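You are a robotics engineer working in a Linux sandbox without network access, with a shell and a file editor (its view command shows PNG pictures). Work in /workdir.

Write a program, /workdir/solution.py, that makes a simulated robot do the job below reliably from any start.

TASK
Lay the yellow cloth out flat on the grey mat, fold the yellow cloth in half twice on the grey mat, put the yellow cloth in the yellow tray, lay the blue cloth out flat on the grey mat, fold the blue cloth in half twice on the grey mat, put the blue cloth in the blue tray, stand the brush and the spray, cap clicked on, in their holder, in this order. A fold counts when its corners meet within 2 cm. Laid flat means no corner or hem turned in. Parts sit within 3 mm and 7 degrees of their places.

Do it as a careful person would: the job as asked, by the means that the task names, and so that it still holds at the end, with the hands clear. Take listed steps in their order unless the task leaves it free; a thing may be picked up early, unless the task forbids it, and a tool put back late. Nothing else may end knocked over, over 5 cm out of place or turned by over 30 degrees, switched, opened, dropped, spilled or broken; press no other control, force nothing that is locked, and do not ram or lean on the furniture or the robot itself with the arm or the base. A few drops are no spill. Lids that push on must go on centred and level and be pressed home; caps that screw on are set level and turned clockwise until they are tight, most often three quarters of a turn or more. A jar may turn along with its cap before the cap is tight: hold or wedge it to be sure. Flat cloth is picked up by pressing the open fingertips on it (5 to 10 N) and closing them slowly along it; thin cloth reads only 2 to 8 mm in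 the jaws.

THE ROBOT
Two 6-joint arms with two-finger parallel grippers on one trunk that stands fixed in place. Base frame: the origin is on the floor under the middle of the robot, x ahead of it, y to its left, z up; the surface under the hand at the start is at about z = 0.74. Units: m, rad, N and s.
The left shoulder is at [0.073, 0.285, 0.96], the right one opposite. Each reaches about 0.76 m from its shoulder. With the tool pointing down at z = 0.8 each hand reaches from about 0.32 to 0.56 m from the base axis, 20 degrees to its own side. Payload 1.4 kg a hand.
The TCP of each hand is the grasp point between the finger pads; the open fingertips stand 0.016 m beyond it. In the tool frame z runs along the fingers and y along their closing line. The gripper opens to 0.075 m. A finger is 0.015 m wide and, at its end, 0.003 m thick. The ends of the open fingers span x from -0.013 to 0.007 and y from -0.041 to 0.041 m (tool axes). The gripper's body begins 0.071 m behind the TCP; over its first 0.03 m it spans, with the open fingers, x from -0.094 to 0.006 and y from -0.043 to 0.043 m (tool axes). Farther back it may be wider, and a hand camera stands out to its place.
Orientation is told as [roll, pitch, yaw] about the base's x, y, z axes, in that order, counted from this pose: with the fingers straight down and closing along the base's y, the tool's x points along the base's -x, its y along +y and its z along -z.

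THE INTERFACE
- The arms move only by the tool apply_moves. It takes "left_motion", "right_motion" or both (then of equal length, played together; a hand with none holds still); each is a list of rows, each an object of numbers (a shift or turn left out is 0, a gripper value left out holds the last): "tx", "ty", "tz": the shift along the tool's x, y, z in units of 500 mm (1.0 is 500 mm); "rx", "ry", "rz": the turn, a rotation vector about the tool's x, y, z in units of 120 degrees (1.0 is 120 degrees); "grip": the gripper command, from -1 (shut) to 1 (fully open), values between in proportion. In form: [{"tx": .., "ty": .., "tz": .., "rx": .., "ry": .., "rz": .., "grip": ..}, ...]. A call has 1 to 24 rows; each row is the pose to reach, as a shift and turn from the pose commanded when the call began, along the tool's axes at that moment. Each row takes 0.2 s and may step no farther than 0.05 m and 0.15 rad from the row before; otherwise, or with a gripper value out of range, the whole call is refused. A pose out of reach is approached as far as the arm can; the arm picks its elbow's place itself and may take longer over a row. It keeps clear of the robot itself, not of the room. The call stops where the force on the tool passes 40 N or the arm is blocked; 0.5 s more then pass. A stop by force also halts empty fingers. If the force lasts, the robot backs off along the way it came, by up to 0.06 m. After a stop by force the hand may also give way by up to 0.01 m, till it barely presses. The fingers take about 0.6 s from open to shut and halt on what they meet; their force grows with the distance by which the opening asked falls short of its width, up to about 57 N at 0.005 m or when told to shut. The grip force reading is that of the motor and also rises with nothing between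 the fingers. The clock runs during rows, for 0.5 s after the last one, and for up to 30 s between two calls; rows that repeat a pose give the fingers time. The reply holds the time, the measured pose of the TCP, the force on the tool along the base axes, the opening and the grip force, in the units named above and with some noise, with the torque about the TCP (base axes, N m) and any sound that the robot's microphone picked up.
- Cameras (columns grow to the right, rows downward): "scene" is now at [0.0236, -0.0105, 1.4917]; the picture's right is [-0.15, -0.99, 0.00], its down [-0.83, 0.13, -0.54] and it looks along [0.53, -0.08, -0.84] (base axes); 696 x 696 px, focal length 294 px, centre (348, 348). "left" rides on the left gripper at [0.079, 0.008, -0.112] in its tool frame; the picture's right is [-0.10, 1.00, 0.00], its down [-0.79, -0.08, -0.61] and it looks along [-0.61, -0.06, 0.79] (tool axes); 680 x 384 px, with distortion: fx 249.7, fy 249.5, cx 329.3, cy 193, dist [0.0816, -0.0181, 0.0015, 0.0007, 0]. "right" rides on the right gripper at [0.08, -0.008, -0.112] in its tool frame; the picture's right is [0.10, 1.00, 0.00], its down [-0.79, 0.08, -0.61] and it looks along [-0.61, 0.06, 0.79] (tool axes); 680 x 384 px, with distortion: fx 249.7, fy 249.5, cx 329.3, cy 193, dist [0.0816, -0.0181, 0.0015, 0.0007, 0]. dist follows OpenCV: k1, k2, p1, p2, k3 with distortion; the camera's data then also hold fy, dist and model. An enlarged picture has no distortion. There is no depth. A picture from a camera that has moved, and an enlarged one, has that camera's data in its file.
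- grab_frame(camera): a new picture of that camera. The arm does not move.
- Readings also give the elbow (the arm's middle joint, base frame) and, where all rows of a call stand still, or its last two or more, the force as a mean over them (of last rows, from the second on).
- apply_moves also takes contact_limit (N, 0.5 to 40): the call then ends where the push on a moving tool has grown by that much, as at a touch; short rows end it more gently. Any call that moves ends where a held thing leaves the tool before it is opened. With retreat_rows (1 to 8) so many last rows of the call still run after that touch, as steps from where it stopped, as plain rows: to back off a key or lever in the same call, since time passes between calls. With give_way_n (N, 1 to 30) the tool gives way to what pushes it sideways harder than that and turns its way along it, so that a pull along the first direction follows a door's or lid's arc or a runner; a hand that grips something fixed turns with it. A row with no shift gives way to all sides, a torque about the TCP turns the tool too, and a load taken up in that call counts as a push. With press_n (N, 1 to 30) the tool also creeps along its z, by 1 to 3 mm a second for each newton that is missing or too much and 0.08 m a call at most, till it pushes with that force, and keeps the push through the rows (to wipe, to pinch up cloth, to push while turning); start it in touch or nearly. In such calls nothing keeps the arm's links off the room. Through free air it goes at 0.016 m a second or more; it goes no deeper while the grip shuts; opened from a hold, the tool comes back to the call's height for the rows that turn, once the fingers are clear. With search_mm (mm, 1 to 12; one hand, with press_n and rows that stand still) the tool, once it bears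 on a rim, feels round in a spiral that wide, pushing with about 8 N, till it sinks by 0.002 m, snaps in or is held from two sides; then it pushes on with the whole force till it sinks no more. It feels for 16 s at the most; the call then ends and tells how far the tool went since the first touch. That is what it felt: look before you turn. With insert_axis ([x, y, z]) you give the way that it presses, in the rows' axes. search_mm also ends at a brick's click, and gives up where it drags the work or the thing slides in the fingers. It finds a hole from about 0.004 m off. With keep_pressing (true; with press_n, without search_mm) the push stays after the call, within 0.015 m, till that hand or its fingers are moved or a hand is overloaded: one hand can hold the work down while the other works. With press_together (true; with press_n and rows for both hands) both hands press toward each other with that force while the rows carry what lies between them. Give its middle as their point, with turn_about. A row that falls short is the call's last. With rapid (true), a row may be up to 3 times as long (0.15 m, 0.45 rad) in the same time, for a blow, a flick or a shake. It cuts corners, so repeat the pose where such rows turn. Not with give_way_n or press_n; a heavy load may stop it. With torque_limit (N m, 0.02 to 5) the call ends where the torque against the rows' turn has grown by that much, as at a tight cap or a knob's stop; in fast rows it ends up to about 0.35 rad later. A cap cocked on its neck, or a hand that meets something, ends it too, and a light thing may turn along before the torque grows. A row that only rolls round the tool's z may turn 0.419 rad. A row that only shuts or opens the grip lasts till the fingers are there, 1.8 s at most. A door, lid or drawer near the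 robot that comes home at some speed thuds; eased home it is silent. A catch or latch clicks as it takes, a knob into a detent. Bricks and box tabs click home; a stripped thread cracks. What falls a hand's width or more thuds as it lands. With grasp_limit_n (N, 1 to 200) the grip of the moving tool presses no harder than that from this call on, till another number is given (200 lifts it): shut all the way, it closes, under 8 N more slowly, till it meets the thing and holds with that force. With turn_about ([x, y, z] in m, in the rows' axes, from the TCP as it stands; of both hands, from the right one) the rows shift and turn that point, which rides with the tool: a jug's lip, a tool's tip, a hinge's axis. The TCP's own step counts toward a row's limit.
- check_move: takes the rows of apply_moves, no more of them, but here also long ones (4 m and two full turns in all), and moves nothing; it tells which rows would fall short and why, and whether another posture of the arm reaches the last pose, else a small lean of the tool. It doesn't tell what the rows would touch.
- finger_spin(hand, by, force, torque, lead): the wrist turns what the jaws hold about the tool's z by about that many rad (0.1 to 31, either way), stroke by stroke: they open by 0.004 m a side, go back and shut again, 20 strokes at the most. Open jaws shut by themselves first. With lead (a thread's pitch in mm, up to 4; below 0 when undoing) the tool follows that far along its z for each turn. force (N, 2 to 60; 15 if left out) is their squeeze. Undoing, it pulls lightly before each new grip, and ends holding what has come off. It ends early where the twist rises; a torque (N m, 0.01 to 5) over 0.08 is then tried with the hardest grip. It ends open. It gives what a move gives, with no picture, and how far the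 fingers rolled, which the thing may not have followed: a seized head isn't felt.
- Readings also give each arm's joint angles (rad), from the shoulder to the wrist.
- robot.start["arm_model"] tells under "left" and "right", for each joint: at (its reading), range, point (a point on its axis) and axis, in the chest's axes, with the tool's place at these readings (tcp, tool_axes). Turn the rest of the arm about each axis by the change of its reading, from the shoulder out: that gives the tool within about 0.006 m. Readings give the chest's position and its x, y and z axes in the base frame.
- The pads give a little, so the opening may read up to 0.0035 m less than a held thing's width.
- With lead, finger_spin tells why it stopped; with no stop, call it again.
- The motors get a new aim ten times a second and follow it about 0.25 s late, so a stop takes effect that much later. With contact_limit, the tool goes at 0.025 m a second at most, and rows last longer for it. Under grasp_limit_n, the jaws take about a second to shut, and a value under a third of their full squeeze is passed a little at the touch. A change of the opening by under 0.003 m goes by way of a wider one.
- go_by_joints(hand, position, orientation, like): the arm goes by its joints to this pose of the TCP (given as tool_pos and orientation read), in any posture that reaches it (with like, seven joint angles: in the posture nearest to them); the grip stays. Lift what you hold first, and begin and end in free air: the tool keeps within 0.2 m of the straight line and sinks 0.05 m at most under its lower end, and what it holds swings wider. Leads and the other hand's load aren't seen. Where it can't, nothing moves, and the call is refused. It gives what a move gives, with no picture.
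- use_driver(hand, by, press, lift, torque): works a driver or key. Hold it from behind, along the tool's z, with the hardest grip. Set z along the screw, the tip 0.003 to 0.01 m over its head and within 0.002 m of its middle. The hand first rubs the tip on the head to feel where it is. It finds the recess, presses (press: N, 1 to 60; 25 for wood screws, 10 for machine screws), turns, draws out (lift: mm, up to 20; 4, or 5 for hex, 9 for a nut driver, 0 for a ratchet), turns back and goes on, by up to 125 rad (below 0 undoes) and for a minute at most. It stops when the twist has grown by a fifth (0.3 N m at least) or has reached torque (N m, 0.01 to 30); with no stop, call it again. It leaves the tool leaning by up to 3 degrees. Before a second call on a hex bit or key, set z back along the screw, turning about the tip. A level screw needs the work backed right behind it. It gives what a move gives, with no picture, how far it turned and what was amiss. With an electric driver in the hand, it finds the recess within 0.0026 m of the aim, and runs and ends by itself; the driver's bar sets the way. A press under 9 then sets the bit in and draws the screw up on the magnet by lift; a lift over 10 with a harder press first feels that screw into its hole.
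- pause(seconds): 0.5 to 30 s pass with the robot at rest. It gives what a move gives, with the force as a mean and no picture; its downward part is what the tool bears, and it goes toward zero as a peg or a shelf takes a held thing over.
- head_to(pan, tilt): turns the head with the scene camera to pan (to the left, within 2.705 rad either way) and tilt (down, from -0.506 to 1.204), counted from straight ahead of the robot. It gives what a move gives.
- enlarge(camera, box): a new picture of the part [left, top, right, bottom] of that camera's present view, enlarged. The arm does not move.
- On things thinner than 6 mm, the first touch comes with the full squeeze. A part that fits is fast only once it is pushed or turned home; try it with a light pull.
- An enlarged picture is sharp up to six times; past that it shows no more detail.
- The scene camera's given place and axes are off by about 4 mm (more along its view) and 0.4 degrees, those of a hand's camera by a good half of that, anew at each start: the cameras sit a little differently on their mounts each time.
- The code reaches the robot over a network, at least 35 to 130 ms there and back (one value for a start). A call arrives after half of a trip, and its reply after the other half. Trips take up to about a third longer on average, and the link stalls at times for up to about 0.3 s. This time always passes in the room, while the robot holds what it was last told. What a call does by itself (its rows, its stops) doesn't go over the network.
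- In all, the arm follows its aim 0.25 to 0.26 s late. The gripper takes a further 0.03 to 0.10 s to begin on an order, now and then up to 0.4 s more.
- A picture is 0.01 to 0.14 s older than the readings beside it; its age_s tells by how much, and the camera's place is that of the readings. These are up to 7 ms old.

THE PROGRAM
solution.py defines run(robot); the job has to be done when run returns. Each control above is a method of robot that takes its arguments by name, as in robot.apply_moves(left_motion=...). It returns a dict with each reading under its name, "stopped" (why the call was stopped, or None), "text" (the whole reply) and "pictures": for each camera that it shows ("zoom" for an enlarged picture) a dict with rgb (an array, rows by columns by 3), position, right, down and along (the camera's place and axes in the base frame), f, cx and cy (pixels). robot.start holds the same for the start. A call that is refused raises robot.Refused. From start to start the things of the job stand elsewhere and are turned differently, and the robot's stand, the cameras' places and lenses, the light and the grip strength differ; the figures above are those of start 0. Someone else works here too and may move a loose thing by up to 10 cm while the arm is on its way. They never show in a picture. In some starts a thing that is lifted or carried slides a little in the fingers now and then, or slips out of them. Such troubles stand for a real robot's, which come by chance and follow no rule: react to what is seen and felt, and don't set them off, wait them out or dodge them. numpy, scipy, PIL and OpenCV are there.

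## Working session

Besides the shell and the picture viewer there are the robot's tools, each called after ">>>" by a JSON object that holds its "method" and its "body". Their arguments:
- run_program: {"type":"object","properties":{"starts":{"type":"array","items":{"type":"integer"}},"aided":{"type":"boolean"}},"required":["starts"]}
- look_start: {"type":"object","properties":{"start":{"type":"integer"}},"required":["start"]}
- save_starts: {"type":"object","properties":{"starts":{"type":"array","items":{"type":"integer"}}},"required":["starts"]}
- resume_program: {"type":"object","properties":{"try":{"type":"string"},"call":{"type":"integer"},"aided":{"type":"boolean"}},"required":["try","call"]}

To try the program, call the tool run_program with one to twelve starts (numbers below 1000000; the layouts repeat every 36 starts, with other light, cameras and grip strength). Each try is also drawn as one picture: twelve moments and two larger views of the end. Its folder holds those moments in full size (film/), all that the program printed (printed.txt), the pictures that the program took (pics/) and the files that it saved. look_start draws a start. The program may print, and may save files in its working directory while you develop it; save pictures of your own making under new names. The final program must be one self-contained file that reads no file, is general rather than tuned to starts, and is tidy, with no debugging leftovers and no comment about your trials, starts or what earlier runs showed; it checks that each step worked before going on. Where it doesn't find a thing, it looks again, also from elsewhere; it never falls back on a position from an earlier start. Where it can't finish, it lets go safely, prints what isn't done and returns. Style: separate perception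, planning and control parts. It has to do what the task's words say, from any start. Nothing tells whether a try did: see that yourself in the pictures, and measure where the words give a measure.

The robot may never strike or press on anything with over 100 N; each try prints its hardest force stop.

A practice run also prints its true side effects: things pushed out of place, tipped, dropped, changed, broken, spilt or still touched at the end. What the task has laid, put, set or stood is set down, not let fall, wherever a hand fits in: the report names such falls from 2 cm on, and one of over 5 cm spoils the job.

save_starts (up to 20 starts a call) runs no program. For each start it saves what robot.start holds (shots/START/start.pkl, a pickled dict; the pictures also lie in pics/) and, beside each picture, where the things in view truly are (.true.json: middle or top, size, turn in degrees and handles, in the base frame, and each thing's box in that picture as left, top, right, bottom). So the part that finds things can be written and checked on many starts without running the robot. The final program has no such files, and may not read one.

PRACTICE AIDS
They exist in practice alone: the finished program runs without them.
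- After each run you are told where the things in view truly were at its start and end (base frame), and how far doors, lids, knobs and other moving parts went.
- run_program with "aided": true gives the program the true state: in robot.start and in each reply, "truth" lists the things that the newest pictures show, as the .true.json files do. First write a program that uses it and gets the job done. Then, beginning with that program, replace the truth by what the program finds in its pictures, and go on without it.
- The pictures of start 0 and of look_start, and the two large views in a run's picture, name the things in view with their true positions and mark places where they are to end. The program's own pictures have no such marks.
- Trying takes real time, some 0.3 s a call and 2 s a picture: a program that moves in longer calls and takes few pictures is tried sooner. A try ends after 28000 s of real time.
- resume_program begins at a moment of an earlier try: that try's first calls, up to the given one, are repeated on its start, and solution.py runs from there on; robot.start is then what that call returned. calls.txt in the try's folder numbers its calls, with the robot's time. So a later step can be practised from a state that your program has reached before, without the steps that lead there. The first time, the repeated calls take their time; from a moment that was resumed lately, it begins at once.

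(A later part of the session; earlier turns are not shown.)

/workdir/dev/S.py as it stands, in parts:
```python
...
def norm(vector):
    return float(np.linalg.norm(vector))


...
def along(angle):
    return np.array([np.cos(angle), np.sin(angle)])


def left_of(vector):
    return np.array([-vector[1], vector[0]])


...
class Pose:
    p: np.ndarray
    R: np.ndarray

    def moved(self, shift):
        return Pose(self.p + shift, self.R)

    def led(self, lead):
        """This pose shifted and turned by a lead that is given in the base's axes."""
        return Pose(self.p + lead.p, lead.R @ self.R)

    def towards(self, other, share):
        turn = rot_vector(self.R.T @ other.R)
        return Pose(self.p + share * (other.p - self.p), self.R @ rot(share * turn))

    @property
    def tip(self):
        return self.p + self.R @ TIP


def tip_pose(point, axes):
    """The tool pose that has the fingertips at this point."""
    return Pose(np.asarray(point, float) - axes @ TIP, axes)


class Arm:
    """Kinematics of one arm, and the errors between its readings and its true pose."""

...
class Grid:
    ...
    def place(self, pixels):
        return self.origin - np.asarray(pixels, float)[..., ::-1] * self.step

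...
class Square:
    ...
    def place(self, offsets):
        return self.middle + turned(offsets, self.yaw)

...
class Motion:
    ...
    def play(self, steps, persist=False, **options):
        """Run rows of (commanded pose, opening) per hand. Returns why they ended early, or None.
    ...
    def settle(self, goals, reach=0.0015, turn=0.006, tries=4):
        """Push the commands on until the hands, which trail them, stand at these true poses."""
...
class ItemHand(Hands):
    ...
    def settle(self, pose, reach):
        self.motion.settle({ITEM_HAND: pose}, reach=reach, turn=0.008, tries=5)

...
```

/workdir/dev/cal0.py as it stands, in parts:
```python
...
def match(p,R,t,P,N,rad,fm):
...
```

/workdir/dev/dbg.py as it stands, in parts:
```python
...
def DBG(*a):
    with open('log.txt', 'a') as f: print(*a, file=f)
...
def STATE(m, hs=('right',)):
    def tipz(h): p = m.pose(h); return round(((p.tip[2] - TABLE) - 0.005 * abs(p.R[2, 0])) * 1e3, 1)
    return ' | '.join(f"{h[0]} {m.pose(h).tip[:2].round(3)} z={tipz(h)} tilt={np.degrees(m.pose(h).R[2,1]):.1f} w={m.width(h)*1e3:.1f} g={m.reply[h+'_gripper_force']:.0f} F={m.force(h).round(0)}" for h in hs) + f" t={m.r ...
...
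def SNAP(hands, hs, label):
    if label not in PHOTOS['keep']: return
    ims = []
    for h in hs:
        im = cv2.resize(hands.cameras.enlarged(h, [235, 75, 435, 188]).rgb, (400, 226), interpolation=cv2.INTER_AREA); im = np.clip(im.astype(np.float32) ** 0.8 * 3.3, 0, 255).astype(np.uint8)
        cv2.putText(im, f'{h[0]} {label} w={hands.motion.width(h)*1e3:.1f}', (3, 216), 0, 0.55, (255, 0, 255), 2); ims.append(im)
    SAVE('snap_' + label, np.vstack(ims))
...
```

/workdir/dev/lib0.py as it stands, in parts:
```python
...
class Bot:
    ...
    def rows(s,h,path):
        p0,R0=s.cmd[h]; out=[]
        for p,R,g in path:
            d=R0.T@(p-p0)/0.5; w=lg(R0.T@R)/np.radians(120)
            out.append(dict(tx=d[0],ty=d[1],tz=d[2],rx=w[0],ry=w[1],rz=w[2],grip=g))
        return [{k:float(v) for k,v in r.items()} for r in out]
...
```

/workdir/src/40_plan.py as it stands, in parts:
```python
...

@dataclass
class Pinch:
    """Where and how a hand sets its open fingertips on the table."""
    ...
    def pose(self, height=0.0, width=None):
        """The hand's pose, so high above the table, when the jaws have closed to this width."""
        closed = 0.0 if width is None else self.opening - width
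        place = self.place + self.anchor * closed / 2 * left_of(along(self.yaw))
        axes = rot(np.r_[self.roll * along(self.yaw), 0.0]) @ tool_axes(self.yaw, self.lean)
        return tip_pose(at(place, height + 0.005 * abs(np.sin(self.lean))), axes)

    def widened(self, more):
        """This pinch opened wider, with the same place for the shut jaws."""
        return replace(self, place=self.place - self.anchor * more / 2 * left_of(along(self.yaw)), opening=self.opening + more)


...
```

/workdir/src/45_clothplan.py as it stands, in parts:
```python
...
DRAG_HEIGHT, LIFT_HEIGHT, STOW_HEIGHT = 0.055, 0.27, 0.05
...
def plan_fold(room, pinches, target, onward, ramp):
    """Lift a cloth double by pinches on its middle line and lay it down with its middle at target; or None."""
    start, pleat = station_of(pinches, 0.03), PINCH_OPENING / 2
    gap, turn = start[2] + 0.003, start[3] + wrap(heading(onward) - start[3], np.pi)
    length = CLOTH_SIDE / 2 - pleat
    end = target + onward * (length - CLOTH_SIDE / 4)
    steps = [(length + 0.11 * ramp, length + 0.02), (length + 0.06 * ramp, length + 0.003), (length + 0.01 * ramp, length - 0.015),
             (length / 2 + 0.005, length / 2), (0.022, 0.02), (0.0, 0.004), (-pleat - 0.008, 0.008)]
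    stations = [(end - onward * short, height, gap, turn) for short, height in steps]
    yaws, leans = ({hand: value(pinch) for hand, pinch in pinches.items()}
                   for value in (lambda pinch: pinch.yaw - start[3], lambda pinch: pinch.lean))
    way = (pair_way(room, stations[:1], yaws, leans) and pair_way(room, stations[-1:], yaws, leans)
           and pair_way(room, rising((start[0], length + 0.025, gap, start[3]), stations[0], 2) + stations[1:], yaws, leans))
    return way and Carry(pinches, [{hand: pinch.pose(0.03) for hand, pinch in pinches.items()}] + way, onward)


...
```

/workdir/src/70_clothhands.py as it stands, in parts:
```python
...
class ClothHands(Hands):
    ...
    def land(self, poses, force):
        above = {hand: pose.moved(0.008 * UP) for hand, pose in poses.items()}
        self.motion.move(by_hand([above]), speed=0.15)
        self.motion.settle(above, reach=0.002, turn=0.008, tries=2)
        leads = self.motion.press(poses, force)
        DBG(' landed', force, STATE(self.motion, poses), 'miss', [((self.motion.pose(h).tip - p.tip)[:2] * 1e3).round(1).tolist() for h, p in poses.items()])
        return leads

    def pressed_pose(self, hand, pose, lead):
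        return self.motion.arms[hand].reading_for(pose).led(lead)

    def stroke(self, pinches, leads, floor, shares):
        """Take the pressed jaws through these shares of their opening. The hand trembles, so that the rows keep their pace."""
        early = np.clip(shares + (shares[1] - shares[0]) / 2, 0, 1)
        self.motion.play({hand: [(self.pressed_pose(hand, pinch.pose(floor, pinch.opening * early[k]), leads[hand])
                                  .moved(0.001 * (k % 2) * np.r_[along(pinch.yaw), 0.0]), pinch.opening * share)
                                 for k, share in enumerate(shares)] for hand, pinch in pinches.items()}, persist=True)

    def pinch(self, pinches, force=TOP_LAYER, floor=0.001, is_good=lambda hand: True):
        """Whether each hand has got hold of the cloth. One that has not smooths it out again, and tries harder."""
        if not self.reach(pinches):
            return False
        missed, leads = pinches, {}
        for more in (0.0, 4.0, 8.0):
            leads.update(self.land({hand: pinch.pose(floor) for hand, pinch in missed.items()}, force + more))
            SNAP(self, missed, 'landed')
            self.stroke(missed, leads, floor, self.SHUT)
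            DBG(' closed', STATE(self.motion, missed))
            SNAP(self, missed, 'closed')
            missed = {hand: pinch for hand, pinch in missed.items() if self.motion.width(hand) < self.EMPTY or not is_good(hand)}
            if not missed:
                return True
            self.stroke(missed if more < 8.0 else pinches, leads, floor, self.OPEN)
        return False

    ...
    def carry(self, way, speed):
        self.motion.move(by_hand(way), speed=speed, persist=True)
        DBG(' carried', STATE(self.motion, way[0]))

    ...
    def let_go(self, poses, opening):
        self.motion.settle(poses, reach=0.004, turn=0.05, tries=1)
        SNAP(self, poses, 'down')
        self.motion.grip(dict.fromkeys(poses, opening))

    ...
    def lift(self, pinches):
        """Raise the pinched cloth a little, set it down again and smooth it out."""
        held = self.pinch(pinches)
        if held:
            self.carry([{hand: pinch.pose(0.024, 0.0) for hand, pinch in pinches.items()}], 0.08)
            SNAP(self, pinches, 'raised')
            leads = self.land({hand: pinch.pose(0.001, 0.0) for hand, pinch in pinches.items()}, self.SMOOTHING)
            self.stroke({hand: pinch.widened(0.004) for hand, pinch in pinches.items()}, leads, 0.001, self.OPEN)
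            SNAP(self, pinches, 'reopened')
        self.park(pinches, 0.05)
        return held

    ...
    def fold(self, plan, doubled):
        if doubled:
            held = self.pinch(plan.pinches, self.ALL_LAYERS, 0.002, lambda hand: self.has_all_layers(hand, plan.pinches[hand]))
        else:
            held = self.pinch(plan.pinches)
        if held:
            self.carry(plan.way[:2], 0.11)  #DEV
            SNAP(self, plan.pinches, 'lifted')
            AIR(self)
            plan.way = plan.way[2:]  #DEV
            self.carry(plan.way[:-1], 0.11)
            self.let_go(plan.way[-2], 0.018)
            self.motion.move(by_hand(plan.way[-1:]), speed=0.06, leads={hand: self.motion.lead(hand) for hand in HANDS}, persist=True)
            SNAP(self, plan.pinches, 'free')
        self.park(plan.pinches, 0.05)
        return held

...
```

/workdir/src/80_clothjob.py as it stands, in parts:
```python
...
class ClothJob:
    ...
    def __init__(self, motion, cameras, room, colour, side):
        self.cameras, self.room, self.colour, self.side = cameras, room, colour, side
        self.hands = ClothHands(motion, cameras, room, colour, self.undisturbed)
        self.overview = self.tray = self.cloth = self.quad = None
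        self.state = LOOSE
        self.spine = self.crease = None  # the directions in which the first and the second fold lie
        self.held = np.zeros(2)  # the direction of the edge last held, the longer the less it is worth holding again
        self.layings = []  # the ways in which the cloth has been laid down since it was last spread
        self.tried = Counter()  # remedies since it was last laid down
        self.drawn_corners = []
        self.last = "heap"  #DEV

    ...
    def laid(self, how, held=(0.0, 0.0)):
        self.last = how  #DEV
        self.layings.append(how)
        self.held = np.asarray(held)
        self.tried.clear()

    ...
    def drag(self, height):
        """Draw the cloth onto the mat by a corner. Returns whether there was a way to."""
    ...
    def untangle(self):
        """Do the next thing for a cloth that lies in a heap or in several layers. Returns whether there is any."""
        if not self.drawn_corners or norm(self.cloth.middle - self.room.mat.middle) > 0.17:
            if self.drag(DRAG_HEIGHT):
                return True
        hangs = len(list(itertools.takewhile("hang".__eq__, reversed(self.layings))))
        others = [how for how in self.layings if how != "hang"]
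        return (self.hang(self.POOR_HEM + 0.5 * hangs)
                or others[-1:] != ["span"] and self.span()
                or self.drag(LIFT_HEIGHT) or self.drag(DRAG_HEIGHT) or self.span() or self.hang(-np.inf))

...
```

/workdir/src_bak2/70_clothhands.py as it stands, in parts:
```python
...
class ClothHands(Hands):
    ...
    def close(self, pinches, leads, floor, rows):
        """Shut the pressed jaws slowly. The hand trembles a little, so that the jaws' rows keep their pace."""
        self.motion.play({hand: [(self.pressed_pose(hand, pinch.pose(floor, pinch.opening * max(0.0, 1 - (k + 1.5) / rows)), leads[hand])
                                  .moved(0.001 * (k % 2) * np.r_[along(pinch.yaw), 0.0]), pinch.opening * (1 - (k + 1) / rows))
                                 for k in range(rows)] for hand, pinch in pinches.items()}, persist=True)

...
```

View /tmp/a.png

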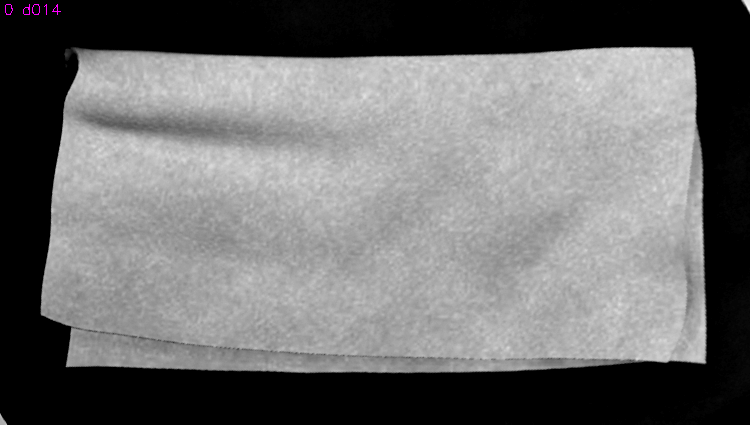

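```bash
cd /workdir && python3 - <<'EOF'
p='/workdir/src/40_plan.py'; s=open(p).read()
a=s.index("    def widened("); b=s.index("@dataclass\nclass Hold")
s=s[:a]+'''    @property
    def drift(self):
        """The way that the hand goes as the jaws close."""
        return self.anchor * left_of(along(self.yaw))

    def undone(self, shut):
        """The pinch that smooths this one out from jaws that stand shut at this place, drawing the cloth taut."""
        opening = self.opening + 0.004
        return replace(self, place=shut - (0.008 + opening / 2) * self.drift, opening=opening)


'''+s[b:]
s=s.replace("place = self.place + self.anchor * closed / 2 * left_of(along(self.yaw))","place = self.place + closed / 2 * self.drift")
open(p,'w').write(s)
p='/workdir/src/70_clothhands.py'; s=open(p).read()
a=s.index("        early = np.clip("); b=s.index("    def pinch(")
s=s[:a]+'''        step, rows = shares[1] - shares[0], {hand: [] for hand in pinches}
        for (hand, pinch), (k, share) in itertools.product(pinches.items(), enumerate(shares)):
            pose = self.pressed_pose(hand, pinch.pose(floor, pinch.opening * np.clip(share + step / 2, 0, 1)), leads[hand])
            shift = 0.001 * (k % 2) * along(pinch.yaw) - np.sign(step) * min(0.007, 0.0035 * (k + 1)) * pinch.drift
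            rows[hand].append((pose.moved(np.r_[shift, 0.0]), pinch.opening * share))
        self.motion.play(rows, persist=True)

'''+s[b:]
a=s.index("            self.carry([{hand: pinch.pose(0.024"); b=s.index("            SNAP(self, pinches, 'reopened')")
s=s[:a]+'''            pinches = {hand: pinch.undone(self.motion.pose(hand).tip[:2]) for hand, pinch in pinches.items()}
            self.carry([{hand: pinch.pose(0.024, 0.0) for hand, pinch in pinches.items()}], 0.08)
            SNAP(self, pinches, 'raised')
            leads = self.land({hand: pinch.pose(0.001, 0.0) for hand, pinch in pinches.items()}, self.SMOOTHING)
            self.stroke(pinches, leads, 0.001, self.OPEN)
            DBG(' reopened', STATE(self.motion, pinches), [p.place.round(3) for p in pinches.values()])
'''+s[b:]
a=s.index("            self.carry(plan.way[:-1], 0.11)"); b=s.index("            SNAP(self, plan.pinches, 'free')")
s=s[:a]+'''            *down, clear, beyond = plan.way
            self.carry(down, 0.11)
            self.let_go(down[-1], 0.018)
            self.carry([clear], 0.06)
            self.motion.settle(clear, reach=0.003, turn=0.05, tries=1)
            self.carry([beyond], 0.06)
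'''+s[b:]
open(p,'w').write(s)
p='/workdir/src/45_clothplan.py'; s=open(p).read()
s=s.replace("(0.022, 0.02), (0.0, 0.004), (-pleat - 0.008, 0.008)]","(0.022, 0.02), (0.0, 0.005),\n             (-0.004, 0.011), (-pleat - 0.008, 0.012)]  # the open jaws topple the pleat, clear of the upper layer")
open(p,'w').write(s)
p='/workdir/src/80_clothjob.py'; s=open(p).read()
s=s.replace('''        if not self.drawn_corners or norm(self.cloth.middle - self.room.mat.middle) > 0.17:
            if self.drag(DRAG_HEIGHT):
                return True
''','''        if (self.fresh or norm(self.cloth.middle - self.room.mat.middle) > 0.17) and self.drag(DRAG_HEIGHT):
            return True
''').replace('''        self.layings.append(how)
''','''        self.fresh = False
        self.layings.append(how)
''').replace('''        self.drawn_corners = []
''','''        self.fresh, self.drawn_corners = True, []
''')
open(p,'w').write(s)
p='/workdir/dev/t_feas.py'; s=open(p).read()
s=s.replace("way[-7]","way[-8]").replace("way[-2]","way[-3]"); open(p,'w').write(s)
EOF
python3 build.py dev/e18.py; python3 dev/t_feas.py 0.433 | head -3
```

```text
[ 0.433 -0.04 ] | f1 (60, 1.0) f2 (0, 1.0) [0.   0.05] st (45, 0.2) | f1 (-60, 1.0) f2 (0, 1.0) [ 0.   -0.05] st (-45, 0.1) 2s
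[0.433 0.01 ] | f1 (60, 1.0) f2 (0, 1.0) [0.   0.05] st (45, 0.1) | f1 (-60, 1.0) f2 (0, 1.0) [ 0.   -0.05] st (-45, 0.1) 1s
[0.433 0.06 ] | f1 (60, 1.0) f2 (0, 1.0) [0.   0.05] st (45, 0.1) | f1 (-60, 1.0) f2 (0, 1.0) [ 0.   -0.05] st (-45, 0.2) 1s
Traceback (most recent call last):
  File "/workdir/dev/t_feas.py", line 38, in <module>
    print(mat.middle,*out,f'{time.time()-t:.0f}s',flush=True)
    ~~~~~^^^^^^^^^^^^^^^^^^^^^^^^^^^^^^^^^^^^^^^^^^^^^^^^^^^^
BrokenPipeError: [Errno 32] Broken pipe
Exception ignored on flushing sys.stdout:
BrokenPipeError: [Errno 32] Broken pipe
```

>>> {"method": "run_program", "body": {"starts": [0,1,2,4,5,6,7,9,10,12,15,24]}}

```text
start 0: the program ran to its end; ended at 413 s after 255 calls; force stops 0; side effects: none; picture: runs/033_start0/film.png
truly, at the start (base frame, m): yellow cloth middle [0.34, 0.263, 0.753]; grey mat top [0.433, 0.01, 0.74], turned -90.0 degrees; yellow tray top [0.573, 0.282, 0.744], turned -90.0 degrees; blue cloth middle [0.4, -0.291, 0.752]; blue tray top [0.573, -0.262, 0.744], turned -90.0 degrees; screen spray middle [0.371, -0.538, 0.786], turned -27.0 degrees; dust brush middle [0.495, -0.501, 0.787], turned 123.0 degrees; spray cap middle [0.325, -0.314, 0.754], turned 64.0 degrees; parcel box right front ear middle [0.297, -0.701, 0.741], turned to -0.0 degrees (shut 90.0, open 0.0); parcel box inner wall middle [0.418, -0.648, 0.741], turned to -0.0 degrees (shut 90.0, open 0.0); mended phone middle [0.468, -0.565, 0.748], turned -174.0 degrees; parcel box wall top middle [0.418, -0.675, 0.741], turned to -0.0 degrees (shut 90.0, open 0.0); parcel box front wall middle [0.418, -0.703, 0.741], turned to -0.0 degrees (shut 90.0, open 0.0); parcel box right side middle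 [0.297, -0.793, 0.741], turned to 0.0 degrees (shut 90.0, open 0.0); parcel box middle [0.418, -0.793, 0.741], turned -180.0 degrees
truly, at the end (base frame, m): yellow cloth middle [0.435, 0.003, 0.747]; grey mat top [0.433, 0.01, 0.74], turned -90.0 degrees; yellow tray top [0.573, 0.282, 0.744], turned -90.0 degrees; blue cloth middle [0.4, -0.291, 0.752]; blue tray top [0.573, -0.262, 0.744], turned -90.0 degrees; screen spray middle [0.371, -0.538, 0.786], turned -27.0 degrees; dust brush middle [0.495, -0.501, 0.787], turned 123.0 degrees; spray cap middle [0.325, -0.314, 0.754], turned 64.0 degrees
truly, parts that move: parcel box right front ear turns from 90 (shut) to 0 (open) degrees: -0 at the start, -0 to -0 on the way, -0 at the end; parcel box inner wall turns from 90 (shut) to 0 (open) degrees: -0 at the start, -0 to -0 on the way, -0 at the end; parcel box wall top turns from 90 (shut) to 0 (open) degrees: -0 at the start, -0 to -0 on the way, -0 at the end; parcel box front wall turns from 90 (shut) to 0 (open) degrees: -0 at the start, -0 to -0 on the way, -0 at the end; parcel box right side turns from 90 (shut) to 0 (open) degrees: 0 at the start, 0 to 0 on the way, 0 at the end

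start 1: the program ran to its end; ended at 442 s after 273 calls; force stops 0; side effects: none; picture: runs/033_start1/film.png
truly, at the start (base frame, m): yellow cloth middle [0.356, 0.372, 0.754]; grey mat top [0.433, 0.11, 0.74], turned -90.0 degrees; yellow tray top [0.573, 0.382, 0.744], turned -90.0 degrees; blue cloth middle [0.362, -0.206, 0.753]; blue tray top [0.573, -0.162, 0.744], turned -90.0 degrees; screen spray middle [0.288, -0.233, 0.786], turned -154.0 degrees; dust brush middle [0.314, -0.306, 0.787], turned 88.0 degrees; spray cap middle [0.364, -0.388, 0.754], turned 134.0 degrees; blue tray middle [0.573, -0.162, 0.75], turned -90.0 degrees; yellow tray middle [0.573, 0.382, 0.75], turned -90.0 degrees
truly, at the end (base frame, m): yellow cloth middle [0.356, 0.372, 0.754]; grey mat top [0.433, 0.11, 0.74], turned -90.0 degrees; yellow tray top [0.573, 0.382, 0.744], turned -90.0 degrees; blue cloth middle [0.425, 0.059, 0.748]; blue tray top [0.573, -0.162, 0.744], turned -90.0 degrees; screen spray middle [0.288, -0.233, 0.786], turned -154.0 degrees; dust brush middle [0.314, -0.306, 0.787], turned 88.0 degrees; spray cap middle [0.364, -0.388, 0.754], turned 134.0 degrees; mended phone middle [0.468, -0.465, 0.748], turned -174.0 degrees
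truly, parts that move: parcel box inner wall turns from 90 (shut) to 0 (open) degrees: -0 at the start, -0 to -0 on the way, -0 at the end; parcel box wall top turns from 90 (shut) to 0 (open) degrees: -0 at the start, -0 to -0 on the way, -0 at the end; parcel box front wall turns from 90 (shut) to 0 (open) degrees: -0 at the start, -0 to -0 on the way, -0 at the end; parcel box right front ear turns from 90 (shut) to 0 (open) degrees: -0 at the start, -0 to -0 on the way, -0 at the end

start 2: the program ran to its end; ended at 396 s after 235 calls; force stops 0; side effects: none; picture: runs/033_start2/film.png
truly, at the start (base frame, m): yellow cloth middle [0.459, 0.367, 0.754]; grey mat top [0.533, 0.11, 0.74], turned -90.0 degrees; yellow tray top [0.673, 0.382, 0.744], turned -90.0 degrees; blue cloth middle [0.456, -0.201, 0.755]; blue tray top [0.673, -0.162, 0.744], turned -90.0 degrees; screen spray middle [0.468, -0.334, 0.786], turned -16.0 degrees; dust brush middle [0.409, -0.401, 0.787], turned -177.0 degrees; spray cap middle [0.392, -0.275, 0.754], turned 106.0 degrees; blue tray middle [0.673, -0.162, 0.75], turned -90.0 degrees
truly, at the end (base frame, m): yellow cloth middle [0.524, 0.11, 0.744]; grey mat top [0.533, 0.11, 0.74], turned -90.0 degrees; yellow tray top [0.673, 0.382, 0.744], turned -90.0 degrees; blue cloth middle [0.456, -0.201, 0.755]; blue tray top [0.673, -0.162, 0.744], turned -90.0 degrees; screen spray middle [0.468, -0.334, 0.786], turned -16.0 degrees; dust brush middle [0.409, -0.401, 0.787], turned -177.0 degrees; spray cap middle [0.392, -0.275, 0.754], turned 106.0 degrees

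start 4: the program ran to its end; ended at 429 s after 287 calls; force stops 0; side effects: none; picture: runs/033_start4/film.png
truly, at the start (base frame, m): yellow cloth middle [0.454, 0.262, 0.754]; grey mat top [0.533, -0.04, 0.74], turned -90.0 degrees; yellow tray top [0.673, 0.232, 0.744], turned -90.0 degrees; blue cloth middle [0.45, -0.328, 0.751]; blue tray top [0.673, -0.312, 0.744], turned -90.0 degrees; screen spray middle [0.432, -0.619, 0.786], turned -109.0 degrees; dust brush middle [0.378, -0.438, 0.787], turned 124.0 degrees; spray cap middle [0.496, -0.549, 0.754], turned 158.0 degrees; parcel box right front ear middle [0.397, -0.751, 0.741], turned to -0.0 degrees (shut 90.0, open 0.0)
truly, at the end (base frame, m): yellow cloth middle [0.454, 0.262, 0.754]; grey mat top [0.533, -0.04, 0.74], turned -90.0 degrees; yellow tray top [0.673, 0.232, 0.744], turned -90.0 degrees; blue cloth middle [0.681, -0.322, 0.753]; blue tray top [0.673, -0.312, 0.744], turned -90.0 degrees; screen spray middle [0.432, -0.619, 0.786], turned -109.0 degrees; dust brush middle [0.378, -0.438, 0.787], turned 124.0 degrees; spray cap middle [0.496, -0.549, 0.754], turned 158.0 degrees
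truly, parts that move: parcel box right front ear turns from 90 (shut) to 0 (open) degrees: -0 at the start, -0 to -0 on the way, -0 at the end; parcel box inner wall turns from 90 (shut) to 0 (open) degrees: -0 at the start, -0 to -0 on the way, -0 at the end; parcel box wall top turns from 90 (shut) to 0 (open) degrees: -0 at the start, -0 to -0 on the way, -0 at the end; parcel box left front ear turns from 90 (shut) to 0 (open) degrees: -0 at the start, -0 to -0 on the way, -0 at the end; parcel box front wall turns from 90 (shut) to 0 (open) degrees: -0 at the start, -0 to -0 on the way, -0 at the end

start 5: the program ran to its end; ended at 392 s after 266 calls; force stops 0; side effects: cl blue tray was pushed out of place; picture: runs/033_start5/film.png
truly, at the start (base frame, m): yellow cloth middle [0.307, 0.305, 0.754]; grey mat top [0.383, 0.01, 0.74], turned -90.0 degrees; yellow tray top [0.523, 0.282, 0.744], turned -90.0 degrees; blue cloth middle [0.35, -0.291, 0.752]; blue tray top [0.523, -0.262, 0.744], turned -90.0 degrees; screen spray middle [0.231, -0.522, 0.786], turned 78.0 degrees; dust brush middle [0.297, -0.468, 0.787], turned 169.0 degrees; spray cap middle [0.254, -0.343, 0.754], turned -115.0 degrees; parcel box right front ear middle [0.247, -0.701, 0.741], turned to -0.0 degrees (shut 90.0, open 0.0); parcel box inner wall middle [0.368, -0.648, 0.741], turned to -0.0 degrees (shut 90.0, open 0.0); mended phone middle [0.418, -0.565, 0.748], turned -174.0 degrees; parcel box wall top middle [0.368, -0.675, 0.741], turned to -0.0 degrees (shut 90.0, open 0.0); parcel box front wall middle [0.368, -0.703, 0.741], turned to -0.0 degrees (shut 90.0, open 0.0); parcel box right side middle [0.247, -0.793, 0.741], turned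 to 0.0 degrees (shut 90.0, open 0.0); yellow tray middle [0.523, 0.282, 0.75], turned -90.0 degrees; parcel box middle [0.368, -0.793, 0.741], turned -180.0 degrees
truly, at the end (base frame, m): yellow cloth middle [0.43, -0.02, 0.748]; grey mat top [0.383, 0.01, 0.74], turned -90.0 degrees; yellow tray top [0.523, 0.282, 0.744], turned -90.0 degrees; blue cloth middle [0.32, -0.175, 0.749]; blue tray top [0.298, -0.058, 0.745], turned -173.0 degrees; screen spray middle [0.231, -0.522, 0.786], turned 78.0 degrees; dust brush middle [0.297, -0.468, 0.787], turned 169.0 degrees; spray cap middle [0.254, -0.343, 0.754], turned -115.0 degrees; yellow tray middle [0.523, 0.282, 0.75], turned -90.0 degrees
truly, parts that move: parcel box right front ear turns from 90 (shut) to 0 (open) degrees: -0 at the start, -0 to -0 on the way, -0 at the end; parcel box inner wall turns from 90 (shut) to 0 (open) degrees: -0 at the start, -0 to -0 on the way, -0 at the end; parcel box wall top turns from 90 (shut) to 0 (open) degrees: -0 at the start, -0 to -0 on the way, -0 at the end; parcel box front wall turns from 90 (shut) to 0 (open) degrees: -0 at the start, -0 to -0 on the way, -0 at the end; parcel box right side turns from 90 (shut) to 0 (open) degrees: 0 at the start, 0 to 0 on the way, 0 at the end

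start 6: the program ran to its end; ended at 382 s after 221 calls; force stops 0; side effects: none; picture: runs/033_start6/film.png
truly, at the start (base frame, m): yellow cloth middle [0.398, 0.229, 0.755]; grey mat top [0.483, 0.01, 0.74], turned -90.0 degrees; blue cloth middle [0.39, -0.273, 0.752]; blue tray top [0.623, -0.262, 0.744], turned -90.0 degrees; screen spray middle [0.327, -0.4, 0.786], turned -65.0 degrees; dust brush middle [0.405, -0.441, 0.787], turned -131.0 degrees; spray cap middle [0.411, -0.517, 0.754], turned -166.0 degrees; parcel box right front ear middle [0.347, -0.701, 0.741], turned to -0.0 degrees (shut 90.0, open 0.0); parcel box inner wall middle [0.468, -0.648, 0.741], turned to -0.0 degrees (shut 90.0, open 0.0); parcel box wall top middle [0.468, -0.675, 0.741], turned to -0.0 degrees (shut 90.0, open 0.0); mended phone middle [0.518, -0.565, 0.748], turned -174.0 degrees; parcel box right side middle [0.347, -0.793, 0.741], turned to 0.0 degrees (shut 90.0, open 0.0); parcel box front wall middle [0.468, -0.703, 0.741], turned to -0.0 degrees (shut 90.0, open 0.0); parcel box middle [0.468, -0.793, 0.741], turned -180.0 degrees
truly, at the end (base frame, m): yellow cloth middle [0.504, -0.003, 0.746]; grey mat top [0.483, 0.01, 0.74], turned -90.0 degrees; yellow tray top [0.623, 0.282, 0.744], turned -90.0 degrees; blue cloth middle [0.39, -0.273, 0.752]; blue tray top [0.623, -0.262, 0.744], turned -90.0 degrees; screen spray middle [0.327, -0.4, 0.786], turned -65.0 degrees; dust brush middle [0.405, -0.441, 0.787], turned -131.0 degrees; spray cap middle [0.411, -0.517, 0.754], turned -166.0 degrees
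truly, parts that move: parcel box right front ear turns from 90 (shut) to 0 (open) degrees: -0 at the start, -0 to -0 on the way, -0 at the end; parcel box inner wall turns from 90 (shut) to 0 (open) degrees: -0 at the start, -0 to -0 on the way, -0 at the end; parcel box wall top turns from 90 (shut) to 0 (open) degrees: -0 at the start, -0 to -0 on the way, -0 at the end; parcel box right side turns from 90 (shut) to 0 (open) degrees: 0 at the start, 0 to 0 on the way, 0 at the end; parcel box front wall turns from 90 (shut) to 0 (open) degrees: -0 at the start, -0 to -0 on the way, -0 at the end

start 7: the program ran to its end; ended at 431 s after 291 calls; force stops 0; side effects: none; picture: runs/033_start7/film.png
truly, at the start (base frame, m): yellow cloth middle [0.4, 0.226, 0.753]; grey mat top [0.483, 0.01, 0.74], turned -90.0 degrees; yellow tray top [0.623, 0.282, 0.744], turned -90.0 degrees; blue cloth middle [0.42, -0.241, 0.754]; blue tray top [0.623, -0.262, 0.744], turned -90.0 degrees; screen spray middle [0.304, -0.49, 0.786], turned -147.0 degrees; dust brush middle [0.342, -0.387, 0.787], turned -176.0 degrees; spray cap middle [0.377, -0.452, 0.754], turned 79.0 degrees; blue tray middle [0.623, -0.262, 0.75], turned -90.0 degrees
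truly, at the end (base frame, m): yellow cloth middle [0.532, 0.14, 0.749]; grey mat top [0.483, 0.01, 0.74], turned -90.0 degrees; yellow tray top [0.623, 0.282, 0.744], turned -90.0 degrees; blue cloth middle [0.452, -0.046, 0.747]; blue tray top [0.623, -0.262, 0.744], turned -90.0 degrees; screen spray middle [0.304, -0.49, 0.786], turned -147.0 degrees; dust brush middle [0.342, -0.387, 0.787], turned -176.0 degrees; spray cap middle [0.377, -0.452, 0.754], turned 79.0 degrees
truly, parts that move: parcel box inner wall turns from 90 (shut) to 0 (open) degrees: -0 at the start, -0 to -0 on the way, -0 at the end

start 9: the program ran to its end; ended at 370 s after 273 calls; force stops 0; side effects: none; picture: runs/033_start9/film.png
truly, at the start (base frame, m): yellow cloth middle [0.396, 0.314, 0.754]; grey mat top [0.483, 0.06, 0.74], turned -90.0 degrees; blue cloth middle [0.45, -0.241, 0.752]; blue tray top [0.623, -0.212, 0.744], turned -90.0 degrees; screen spray middle [0.323, -0.362, 0.786], turned -135.0 degrees; dust brush middle [0.319, -0.449, 0.787], turned -48.0 degrees; spray cap middle [0.448, -0.456, 0.754], turned -175.0 degrees; parcel box right front ear middle [0.347, -0.651, 0.741], turned to -0.0 degrees (shut 90.0, open 0.0); parcel box inner wall middle [0.468, -0.598, 0.741], turned to -0.0 degrees (shut 90.0, open 0.0); parcel box wall top middle [0.468, -0.625, 0.741], turned to -0.0 degrees (shut 90.0, open 0.0); parcel box right side middle [0.347, -0.743, 0.741], turned to 0.0 degrees (shut 90.0, open 0.0); parcel box front wall middle [0.468, -0.653, 0.741], turned to -0.0 degrees (shut 90.0, open 0.0); mended phone middle [0.518, -0.515, 0.748], turned -174.0 degrees; parcel box middle [0.468, -0.743, 0.741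], turned -180.0 degrees; parcel box right back ear middle [0.348, -0.834, 0.741], turned to 0.0 degrees (shut 90.0, open 0.0); parcel box left front ear middle [0.589, -0.651, 0.741], turned to -0.0 degrees (shut 90.0, open 0.0)
truly, at the end (base frame, m): yellow cloth middle [0.638, 0.322, 0.749]; grey mat top [0.483, 0.06, 0.74], turned -90.0 degrees; yellow tray top [0.623, 0.332, 0.744], turned -90.0 degrees; blue cloth middle [0.45, -0.241, 0.752]; blue tray top [0.623, -0.212, 0.744], turned -90.0 degrees; screen spray middle [0.323, -0.362, 0.786], turned -135.0 degrees; dust brush middle [0.319, -0.449, 0.787], turned -48.0 degrees; spray cap middle [0.448, -0.456, 0.754], turned -175.0 degrees
truly, parts that move: parcel box right front ear turns from 90 (shut) to 0 (open) degrees: -0 at the start, -0 to -0 on the way, -0 at the end; parcel box inner wall turns from 90 (shut) to 0 (open) degrees: -0 at the start, -0 to -0 on the way, -0 at the end; parcel box wall top turns from 90 (shut) to 0 (open) degrees: -0 at the start, -0 to -0 on the way, -0 at the end; parcel box right side turns from 90 (shut) to 0 (open) degrees: 0 at the start, 0 to 0 on the way, 0 at the end; parcel box front wall turns from 90 (shut) to 0 (open) degrees: -0 at the start, -0 to -0 on the way, -0 at the end; parcel box right back ear turns from 90 (shut) to 0 (open) degrees: 0 at the start, 0 to 0 on the way, 0 at the end; parcel box left front ear turns from 90 (shut) to 0 (open) degrees: -0 at the start, -0 to -0 on the way, -0 at the end

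start 10: the program ran to its end; ended at 427 s after 278 calls; force stops 0; side effects: none; picture: runs/033_start10/film.png
truly, at the start (base frame, m): yellow cloth middle [0.35, 0.493, 0.755]; grey mat top [0.433, 0.16, 0.74], turned -90.0 degrees; yellow tray top [0.573, 0.432, 0.744], turned -90.0 degrees; blue cloth middle [0.4, -0.141, 0.752]; blue tray top [0.573, -0.112, 0.744], turned -90.0 degrees; screen spray middle [0.351, -0.227, 0.786], turned 18.0 degrees; dust brush middle [0.408, -0.344, 0.787], turned -27.0 degrees; spray cap middle [0.295, -0.322, 0.754], turned -45.0 degrees; blue tray middle [0.573, -0.112, 0.75], turned -90.0 degrees; yellow tray middle [0.573, 0.432, 0.75], turned -90.0 degrees; mended phone middle [0.468, -0.415, 0.748], turned -174.0 degrees
truly, at the end (base frame, m): yellow cloth middle [0.35, 0.493, 0.755]; grey mat top [0.433, 0.16, 0.74], turned -90.0 degrees; yellow tray top [0.573, 0.432, 0.744], turned -90.0 degrees; blue cloth middle [0.583, -0.061, 0.749]; blue tray top [0.598, -0.068, 0.744], turned -118.0 degrees; screen spray middle [0.351, -0.227, 0.786], turned 18.0 degrees; dust brush middle [0.408, -0.344, 0.787], turned -27.0 degrees; spray cap middle [0.295, -0.322, 0.754], turned -45.0 degrees; mended phone middle [0.468, -0.415, 0.748], turned -174.0 degrees; parcel box inner wall middle [0.418, -0.498, 0.741], turned to -0.0 degrees (shut 90.0, open 0.0); parcel box wall top middle [0.418, -0.525, 0.741], turned to -0.0 degrees (shut 90.0, open 0.0)
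truly, parts that move: parcel box inner wall turns from 90 (shut) to 0 (open) degrees: -0 at the start, -0 to -0 on the way, -0 at the end; parcel box wall top turns from 90 (shut) to 0 (open) degrees: -0 at the start, -0 to -0 on the way, -0 at the end; parcel box left front ear turns from 90 (shut) to 0 (open) degrees: -0 at the start, -0 to -0 on the way, -0 at the end

start 12: the program ran to its end; ended at 397 s after 252 calls; force stops 0; side effects: none; picture: runs/033_start12/film.png
truly, at the start (base frame, m): yellow cloth middle [0.353, 0.289, 0.754]; grey mat top [0.433, 0.06, 0.74], turned -90.0 degrees; yellow tray top [0.573, 0.332, 0.744], turned -90.0 degrees; blue cloth middle [0.369, -0.241, 0.755]; blue tray top [0.573, -0.212, 0.744], turned -90.0 degrees; screen spray middle [0.317, -0.435, 0.786], turned 21.0 degrees; dust brush middle [0.304, -0.31, 0.787], turned 169.0 degrees; spray cap middle [0.384, -0.343, 0.754], turned -131.0 degrees; blue tray middle [0.573, -0.212, 0.75], turned -90.0 degrees
truly, at the end (base frame, m): yellow cloth middle [0.535, 0.088, 0.759]; grey mat top [0.433, 0.06, 0.74], turned -90.0 degrees; yellow tray top [0.573, 0.332, 0.744], turned -90.0 degrees; blue cloth middle [0.369, -0.241, 0.755]; blue tray top [0.573, -0.212, 0.744], turned -90.0 degrees; screen spray middle [0.317, -0.435, 0.786], turned 21.0 degrees; dust brush middle [0.304, -0.31, 0.787], turned 169.0 degrees; spray cap middle [0.384, -0.343, 0.754], turned -131.0 degrees; mended phone middle [0.468, -0.515, 0.748], turned -174.0 degrees; parcel box inner wall middle [0.418, -0.598, 0.741], turned to -0.0 degrees (shut 90.0, open 0.0)
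truly, parts that move: parcel box inner wall turns from 90 (shut) to 0 (open) degrees: -0 at the start, -0 to -0 on the way, -0 at the end

start 15: the program ran to its end; ended at 387 s after 241 calls; force stops 0; side effects: cl blue tray was pushed out of place; picture: runs/033_start15/film.png
truly, at the start (base frame, m): yellow cloth middle [0.421, 0.478, 0.754]; grey mat top [0.483, 0.16, 0.74], turned -90.0 degrees; yellow tray top [0.623, 0.432, 0.744], turned -90.0 degrees; blue cloth middle [0.45, -0.141, 0.752]; blue tray top [0.623, -0.112, 0.744], turned -90.0 degrees; screen spray middle [0.365, -0.236, 0.786], turned 67.0 degrees; dust brush middle [0.363, -0.338, 0.787], turned 53.0 degrees; spray cap middle [0.307, -0.26, 0.754], turned 34.0 degrees; parcel box right front ear middle [0.347, -0.551, 0.741], turned to -0.0 degrees (shut 90.0, open 0.0); parcel box inner wall middle [0.468, -0.498, 0.741], turned to -0.0 degrees (shut 90.0, open 0.0); parcel box right side middle [0.347, -0.643, 0.741], turned to 0.0 degrees (shut 90.0, open 0.0); parcel box wall top middle [0.468, -0.525, 0.741], turned to -0.0 degrees (shut 90.0, open 0.0); parcel box front wall middle [0.468, -0.553, 0.741], turned to -0.0 degrees (shut 90.0, open 0.0); mended phone middle [0.518, -0.415, 0.748], turned -174.0 degrees; parcel box middle [0.468, -0.643, 0.741], turned -180.0 degrees; parcel box right back ear middle [0.348, -0.734, 0.741], turned to 0.0 degrees (shut 90.0, open 0.0)
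truly, at the end (base frame, m): yellow cloth middle [0.421, 0.478, 0.754]; grey mat top [0.483, 0.16, 0.74], turned -90.0 degrees; yellow tray top [0.623, 0.432, 0.744], turned -90.0 degrees; blue cloth middle [0.462, 0.147, 0.747]; blue tray top [0.592, -0.072, 0.744], turned -124.0 degrees; screen spray middle [0.365, -0.236, 0.786], turned 67.0 degrees; dust brush middle [0.363, -0.338, 0.787], turned 53.0 degrees; spray cap middle [0.307, -0.26, 0.754], turned 34.0 degrees; mended phone middle [0.518, -0.415, 0.748], turned -174.0 degrees
truly, parts that move: parcel box right front ear turns from 90 (shut) to 0 (open) degrees: -0 at the start, -0 to -0 on the way, -0 at the end; parcel box inner wall turns from 90 (shut) to 0 (open) degrees: -0 at the start, -0 to -0 on the way, -0 at the end; parcel box right side turns from 90 (shut) to 0 (open) degrees: 0 at the start, 0 to 0 on the way, 0 at the end; parcel box wall top turns from 90 (shut) to 0 (open) degrees: -0 at the start, -0 to -0 on the way, -0 at the end; parcel box front wall turns from 90 (shut) to 0 (open) degrees: -0 at the start, -0 to -0 on the way, -0 at the end; parcel box right back ear turns from 90 (shut) to 0 (open) degrees: 0 at the start, 0 to 0 on the way, 0 at the end

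start 24: the program ran to its end; ended at 401 s after 256 calls; force stops 1, the hardest at 40 N; side effects: none; picture: runs/033_start24/film.png
truly, at the start (base frame, m): yellow cloth middle [0.45, 0.224, 0.755]; grey mat top [0.533, 0.01, 0.74], turned -90.0 degrees; yellow tray top [0.673, 0.282, 0.744], turned -90.0 degrees; blue cloth middle [0.45, -0.288, 0.755]; blue tray top [0.673, -0.262, 0.744], turned -90.0 degrees; screen spray middle [0.379, -0.437, 0.786], turned -156.0 degrees; dust brush middle [0.366, -0.503, 0.787], turned -14.0 degrees; spray cap middle [0.494, -0.502, 0.754], turned -59.0 degrees; parcel box right front ear middle [0.397, -0.701, 0.741], turned to -0.0 degrees (shut 90.0, open 0.0); parcel box inner wall middle [0.518, -0.648, 0.741], turned to -0.0 degrees (shut 90.0, open 0.0); parcel box right side middle [0.397, -0.793, 0.741], turned to 0.0 degrees (shut 90.0, open 0.0); parcel box wall top middle [0.518, -0.675, 0.741], turned to -0.0 degrees (shut 90.0, open 0.0); mended phone middle [0.568, -0.565, 0.748], turned -174.0 degrees
truly, at the end (base frame, m): yellow cloth middle [0.45, 0.225, 0.755]; grey mat top [0.533, 0.01, 0.74], turned -90.0 degrees; yellow tray top [0.673, 0.282, 0.744], turned -90.0 degrees; blue cloth middle [0.544, 0.07, 0.75]; blue tray top [0.673, -0.262, 0.744], turned -90.0 degrees; screen spray middle [0.379, -0.437, 0.786], turned -156.0 degrees; dust brush middle [0.366, -0.503, 0.787], turned -14.0 degrees; spray cap middle [0.494, -0.502, 0.754], turned -59.0 degrees
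truly, parts that move: parcel box right front ear turns from 90 (shut) to 0 (open) degrees: -0 at the start, -0 to -0 on the way, -0 at the end; parcel box inner wall turns from 90 (shut) to 0 (open) degrees: -0 at the start, -0 to -0 on the way, -0 at the end; parcel box right side turns from 90 (shut) to 0 (open) degrees: 0 at the start, 0 to 0 on the way, 0 at the end; parcel box wall top turns from 90 (shut) to 0 (open) degrees: -0 at the start, -0 to -0 on the way, -0 at the end; parcel box front wall turns from 90 (shut) to 0 (open) degrees: -0 at the start, -0 to -0 on the way, -0 at the end
```

```bash
cd /workdir; for d in runs/033_*; do n=${d##*start}; cp $d/cal.pk cal/033_$n.pk; done; cat > dev/hist.py <<'EOF'
import sys,glob,re
for d in sorted(glob.glob(f'/workdir/runs/{sys.argv[1]}_start*'),key=lambda d:int(d.split('start')[1].split('_')[0])):
    out=[]
    for l in open(d+'/log.txt'):
        m=re.match(r'SEEN (\w+) (\w+) d(\d+) A=(\d+).*t=(\d+)',l)
        if m: out.append(f"{m[2][:11]}:{m[4]}")
        elif l.startswith('STATE') and l[6]!='0': out[-1]+='='+'LFHQS'[int(l[6])]
        elif l.startswith('FORCED'): out[-1]+='!'
        elif l.startswith(('FAILED','DONE','Traceback')): out.append(l.strip()[:34])
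        elif 'DISTURBED' in l: out.append('DIST')
        elif 'flaps' in l: out.append('<'+''.join(re.findall(r'flaps (\w)\w+ \[(.*?)\]',l)[0]).replace('.','')+'>')
        elif l.startswith('   !') and 'left the tool' not in l: out.append('{'+l[5:50].strip()+'}')
    print(d.split('start')[1],' '.join(out))
EOF
python3 dev/hist.py 033
```

```text
0 heap:293 drag:503 stretch:599 stretch:620 corner_lift:632 hang:632=F fold1:319=H <l109  95> <r87 93> fold2:187 span:183 drag:255 hang:267 hang:389 span:342 hang:473 FAILED time
1 heap:168 drag:579 hang:554 hang:601 {99 apply_moves right hand out of reach, appro} {100 apply_moves right hand out of reach, appr} stretch:643=F fold1:327 span:312 hang:269 hang:131 drag:244 hang:403 hang:626! fold1:319=H <l117 103> <r101 115> fold2:170! FAILED time
2 heap:266 drag:590 shift:605 hang:528 {91 apply_moves left hand out of reach, approa} span:287 hang:259 drag:167 drag:233 span:339 hang:339 hang:339 drag:220 span:362 hang:583! hang:534 FAILED time
4 heap:220 drag:596 hang:637=F fold1:321! <l105  97> <r101 133> <r115 135> {111 apply_moves stopped in row 6 (right hand)} {112 apply_moves stopped in row 7 (right hand)} <r133 133> {114 apply_moves stopped in row 7 (right hand)} fold1:307 hang:342 hang:301 hang:304 span:395 hang:593! fold1:332! <l109 101> <r 81 119> {258 apply_moves stopped in row 3 (left hand):} fold2:209!=S DONE [#287 t=428.9 real=1567]
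5 heap:292 drag:300 drag:581 stretch:617 shift:616 stretch:631 corner_lift:634 corner_lift:632 hang:553 span:299 drag:111 drag:173 span:282 {242 apply_moves left hand out of reach, appro} drag:216 {255 apply_moves left hand out of reach, appro} span:270 FAILED time
6 heap:288 drag:628=F hang:619 stretch:633 drag:253 span:388 span:408 drag:220 span:257 drag:179 span:305 drag:351 span:389 FAILED time
7 heap:198 drag:384 hang:602 stretch:595 {98 apply_moves stopped in row 11 (left hand):} hang:576 hang:582 stretch:630 corner_lift:626 hang:598 hang:593 stretch:633 hang:569 stretch:630! fold1:336! <l111 103> <r101 125> <r 87 135> fold2:190! FAILED time
9 heap:302 drag:559 hang:638 corner_lift:638 corner_pull:618 stretch:626 corner_lift:624 corner_lift:629 corner_lift:624 hang:644 shift:643=F fold1:334! <l113 121> <r117 111> <l107  99> <r89 99> fold2:175!=S DONE [#273 t=369.9 real=1198]
10 heap:177 drag:287 drag:346 hang:633 corner_lift:636 hang:623 stretch:641 corner_lift:642 corner_lift:639 hang:641 corner_lift:632 hang:644! fold1:324! <l107  91> <r 99 103> fold2:172!=S DONE [#278 t=426.4 real=1417]
12 heap:305 drag:627 hang:641=F fold1:328=H <l103  87> <r77 97> fold2:170 hang:322 hang:312 span:342 hang:608 stretch:615! fold1:341! <l113  87> <r 73 107> fold2:188! fold2:188! Traceback (most recent call last):
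15 heap:177 drag:302 span:202 hang:537 drag:225 drag:133 span:136 drag:160 span:294 drag:172 drag:305 span:337 hang:435 drag:425 FAILED time
24 heap:146 drag:435 hang:645 corner_lift:648 corner_pull:636=F fold1:321! {124 apply_moves stopped in row 8 (left hand):} <l111 111> <r113 123> {127 apply_moves stopped in row 7 (right hand)} <r 77 105> fold2:171 span:193 drag:225 hang:362 span:292 {238 apply_moves stopped in row 5 (right hand)} hang:320 drag:252 FAILED time
```

```bash
cd /workdir && python3 dev/shade.py 4 0.00065 $(ls runs/033_*/d*_fold1.pk); grep -h "SEEN.*fold1" runs/033_*/log.txt | cut -c1-130; tail -12 runs/033_start12/log.txt | cut -c1-200
```

```text
SEEN yellow fold1 d017 A=319 len [261, 119, 256, 134] cgap [6, 11, 6, 2] hgap 6 tips [1.0, 0.0, 0.9, 0.9] over -24 [#130 t=197.0 r
SEEN blue fold1 d013 A=327 len [125, 262, 126, 274] cgap [22, 10, 7, 7] hgap 17 tips [0.0, 0.1, 0.9, 1.0] over -22 [#122 t=187.5 r
SEEN blue fold1 d027 A=319 len [124, 261, 124, 256] cgap [6, 2, 8, 5] hgap 4 tips [0.2, 0.7, 0.4, 0.9] over -27 [#246 t=411.0 real
SEEN blue fold1 d035 A=324 len [130, 262, 125, 253] cgap [2, 2, 10, 2] hgap 4 tips [0.9, 1.0, 1.0, 1.0] over -14 [#236 t=367.9 rea
SEEN yellow fold1 d009 A=328 len [257, 130, 255, 126] cgap [2, 4, 1, 0] hgap 2 tips [1.0, 1.0, 0.6, 1.0] over -10 [#90 t=134.5 rea
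SEEN yellow fold1 d029 A=341 len [255, 120, 256, 147] cgap [2, 3, 3, 6] hgap 6 tips [1.0, 1.0, 0.7, 0.8] over -5 [#221 t=349.0 rea
SEEN blue fold1 d015 A=321 len [251, 123, 266, 128] cgap [4, 7, 9, 12] hgap 4 tips [0.7, 0.7, 0.5, 0.0] over -21 [#117 t=175.0 rea
SEEN blue fold1 d009 A=321 len [126, 247, 127, 262] cgap [9, 4, 2, 4] hgap 10 tips [0.6, 0.9, 0.2, 0.9] over -24 [#89 t=129.2 real
SEEN blue fold1 d015 A=307 len [229, 134, 236, 136] cgap [15, 2, 10, 5] hgap 17 tips [0.0, 0.3, 0.9, 0.8] over -25 [#118 t=171.9 r
SEEN blue fold1 d027 A=332 len [144, 251, 111, 270] cgap [11, 5, 8, 13] hgap 9 tips [1.0, 0.6, 0.8, 0.0] over -24 [#234 t=361.3 re
SEEN blue fold1 d031 A=336 len [129, 260, 132, 258] cgap [5, 10, 5, 6] hgap 9 tips [0.7, 0.8, 0.2, 0.9] over -26 [#256 t=391.2 rea
SEEN yellow fold1 d033 A=334 len [262, 130, 254, 130] cgap [3, 6, 0, 1] hgap 4 tips [1.0, 0.9, 0.5, 0.8] over -8 [#221 t=309.8 rea
Traceback (most recent call last):
  File "solution.py", line 2710, in run
    jobs[col].do(); DBG('DONE', NOW(m))
    ~~~~~~~~~~~~^^
  File "solution.py", line 2466, in do
    (self.flatten, self.halve, self.quarter, self.stow)[self.state]()
    ~~~~~~~~~~~~~~~~~~~~~~~~~~~~~~~~~~~~~~~~~~~~~~~~~~~~~~~~~~~~~~~^^
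  File "solution.py", line 2448, in stow
    k = int(np.argmax(self.quad.corners @ (self.spine + self.crease)))
                                           ~~~~~~~~~~~^~~~~~~~~~~~~
TypeError: unsupported operand type(s) for +: 'NoneType' and 'NoneType'
```

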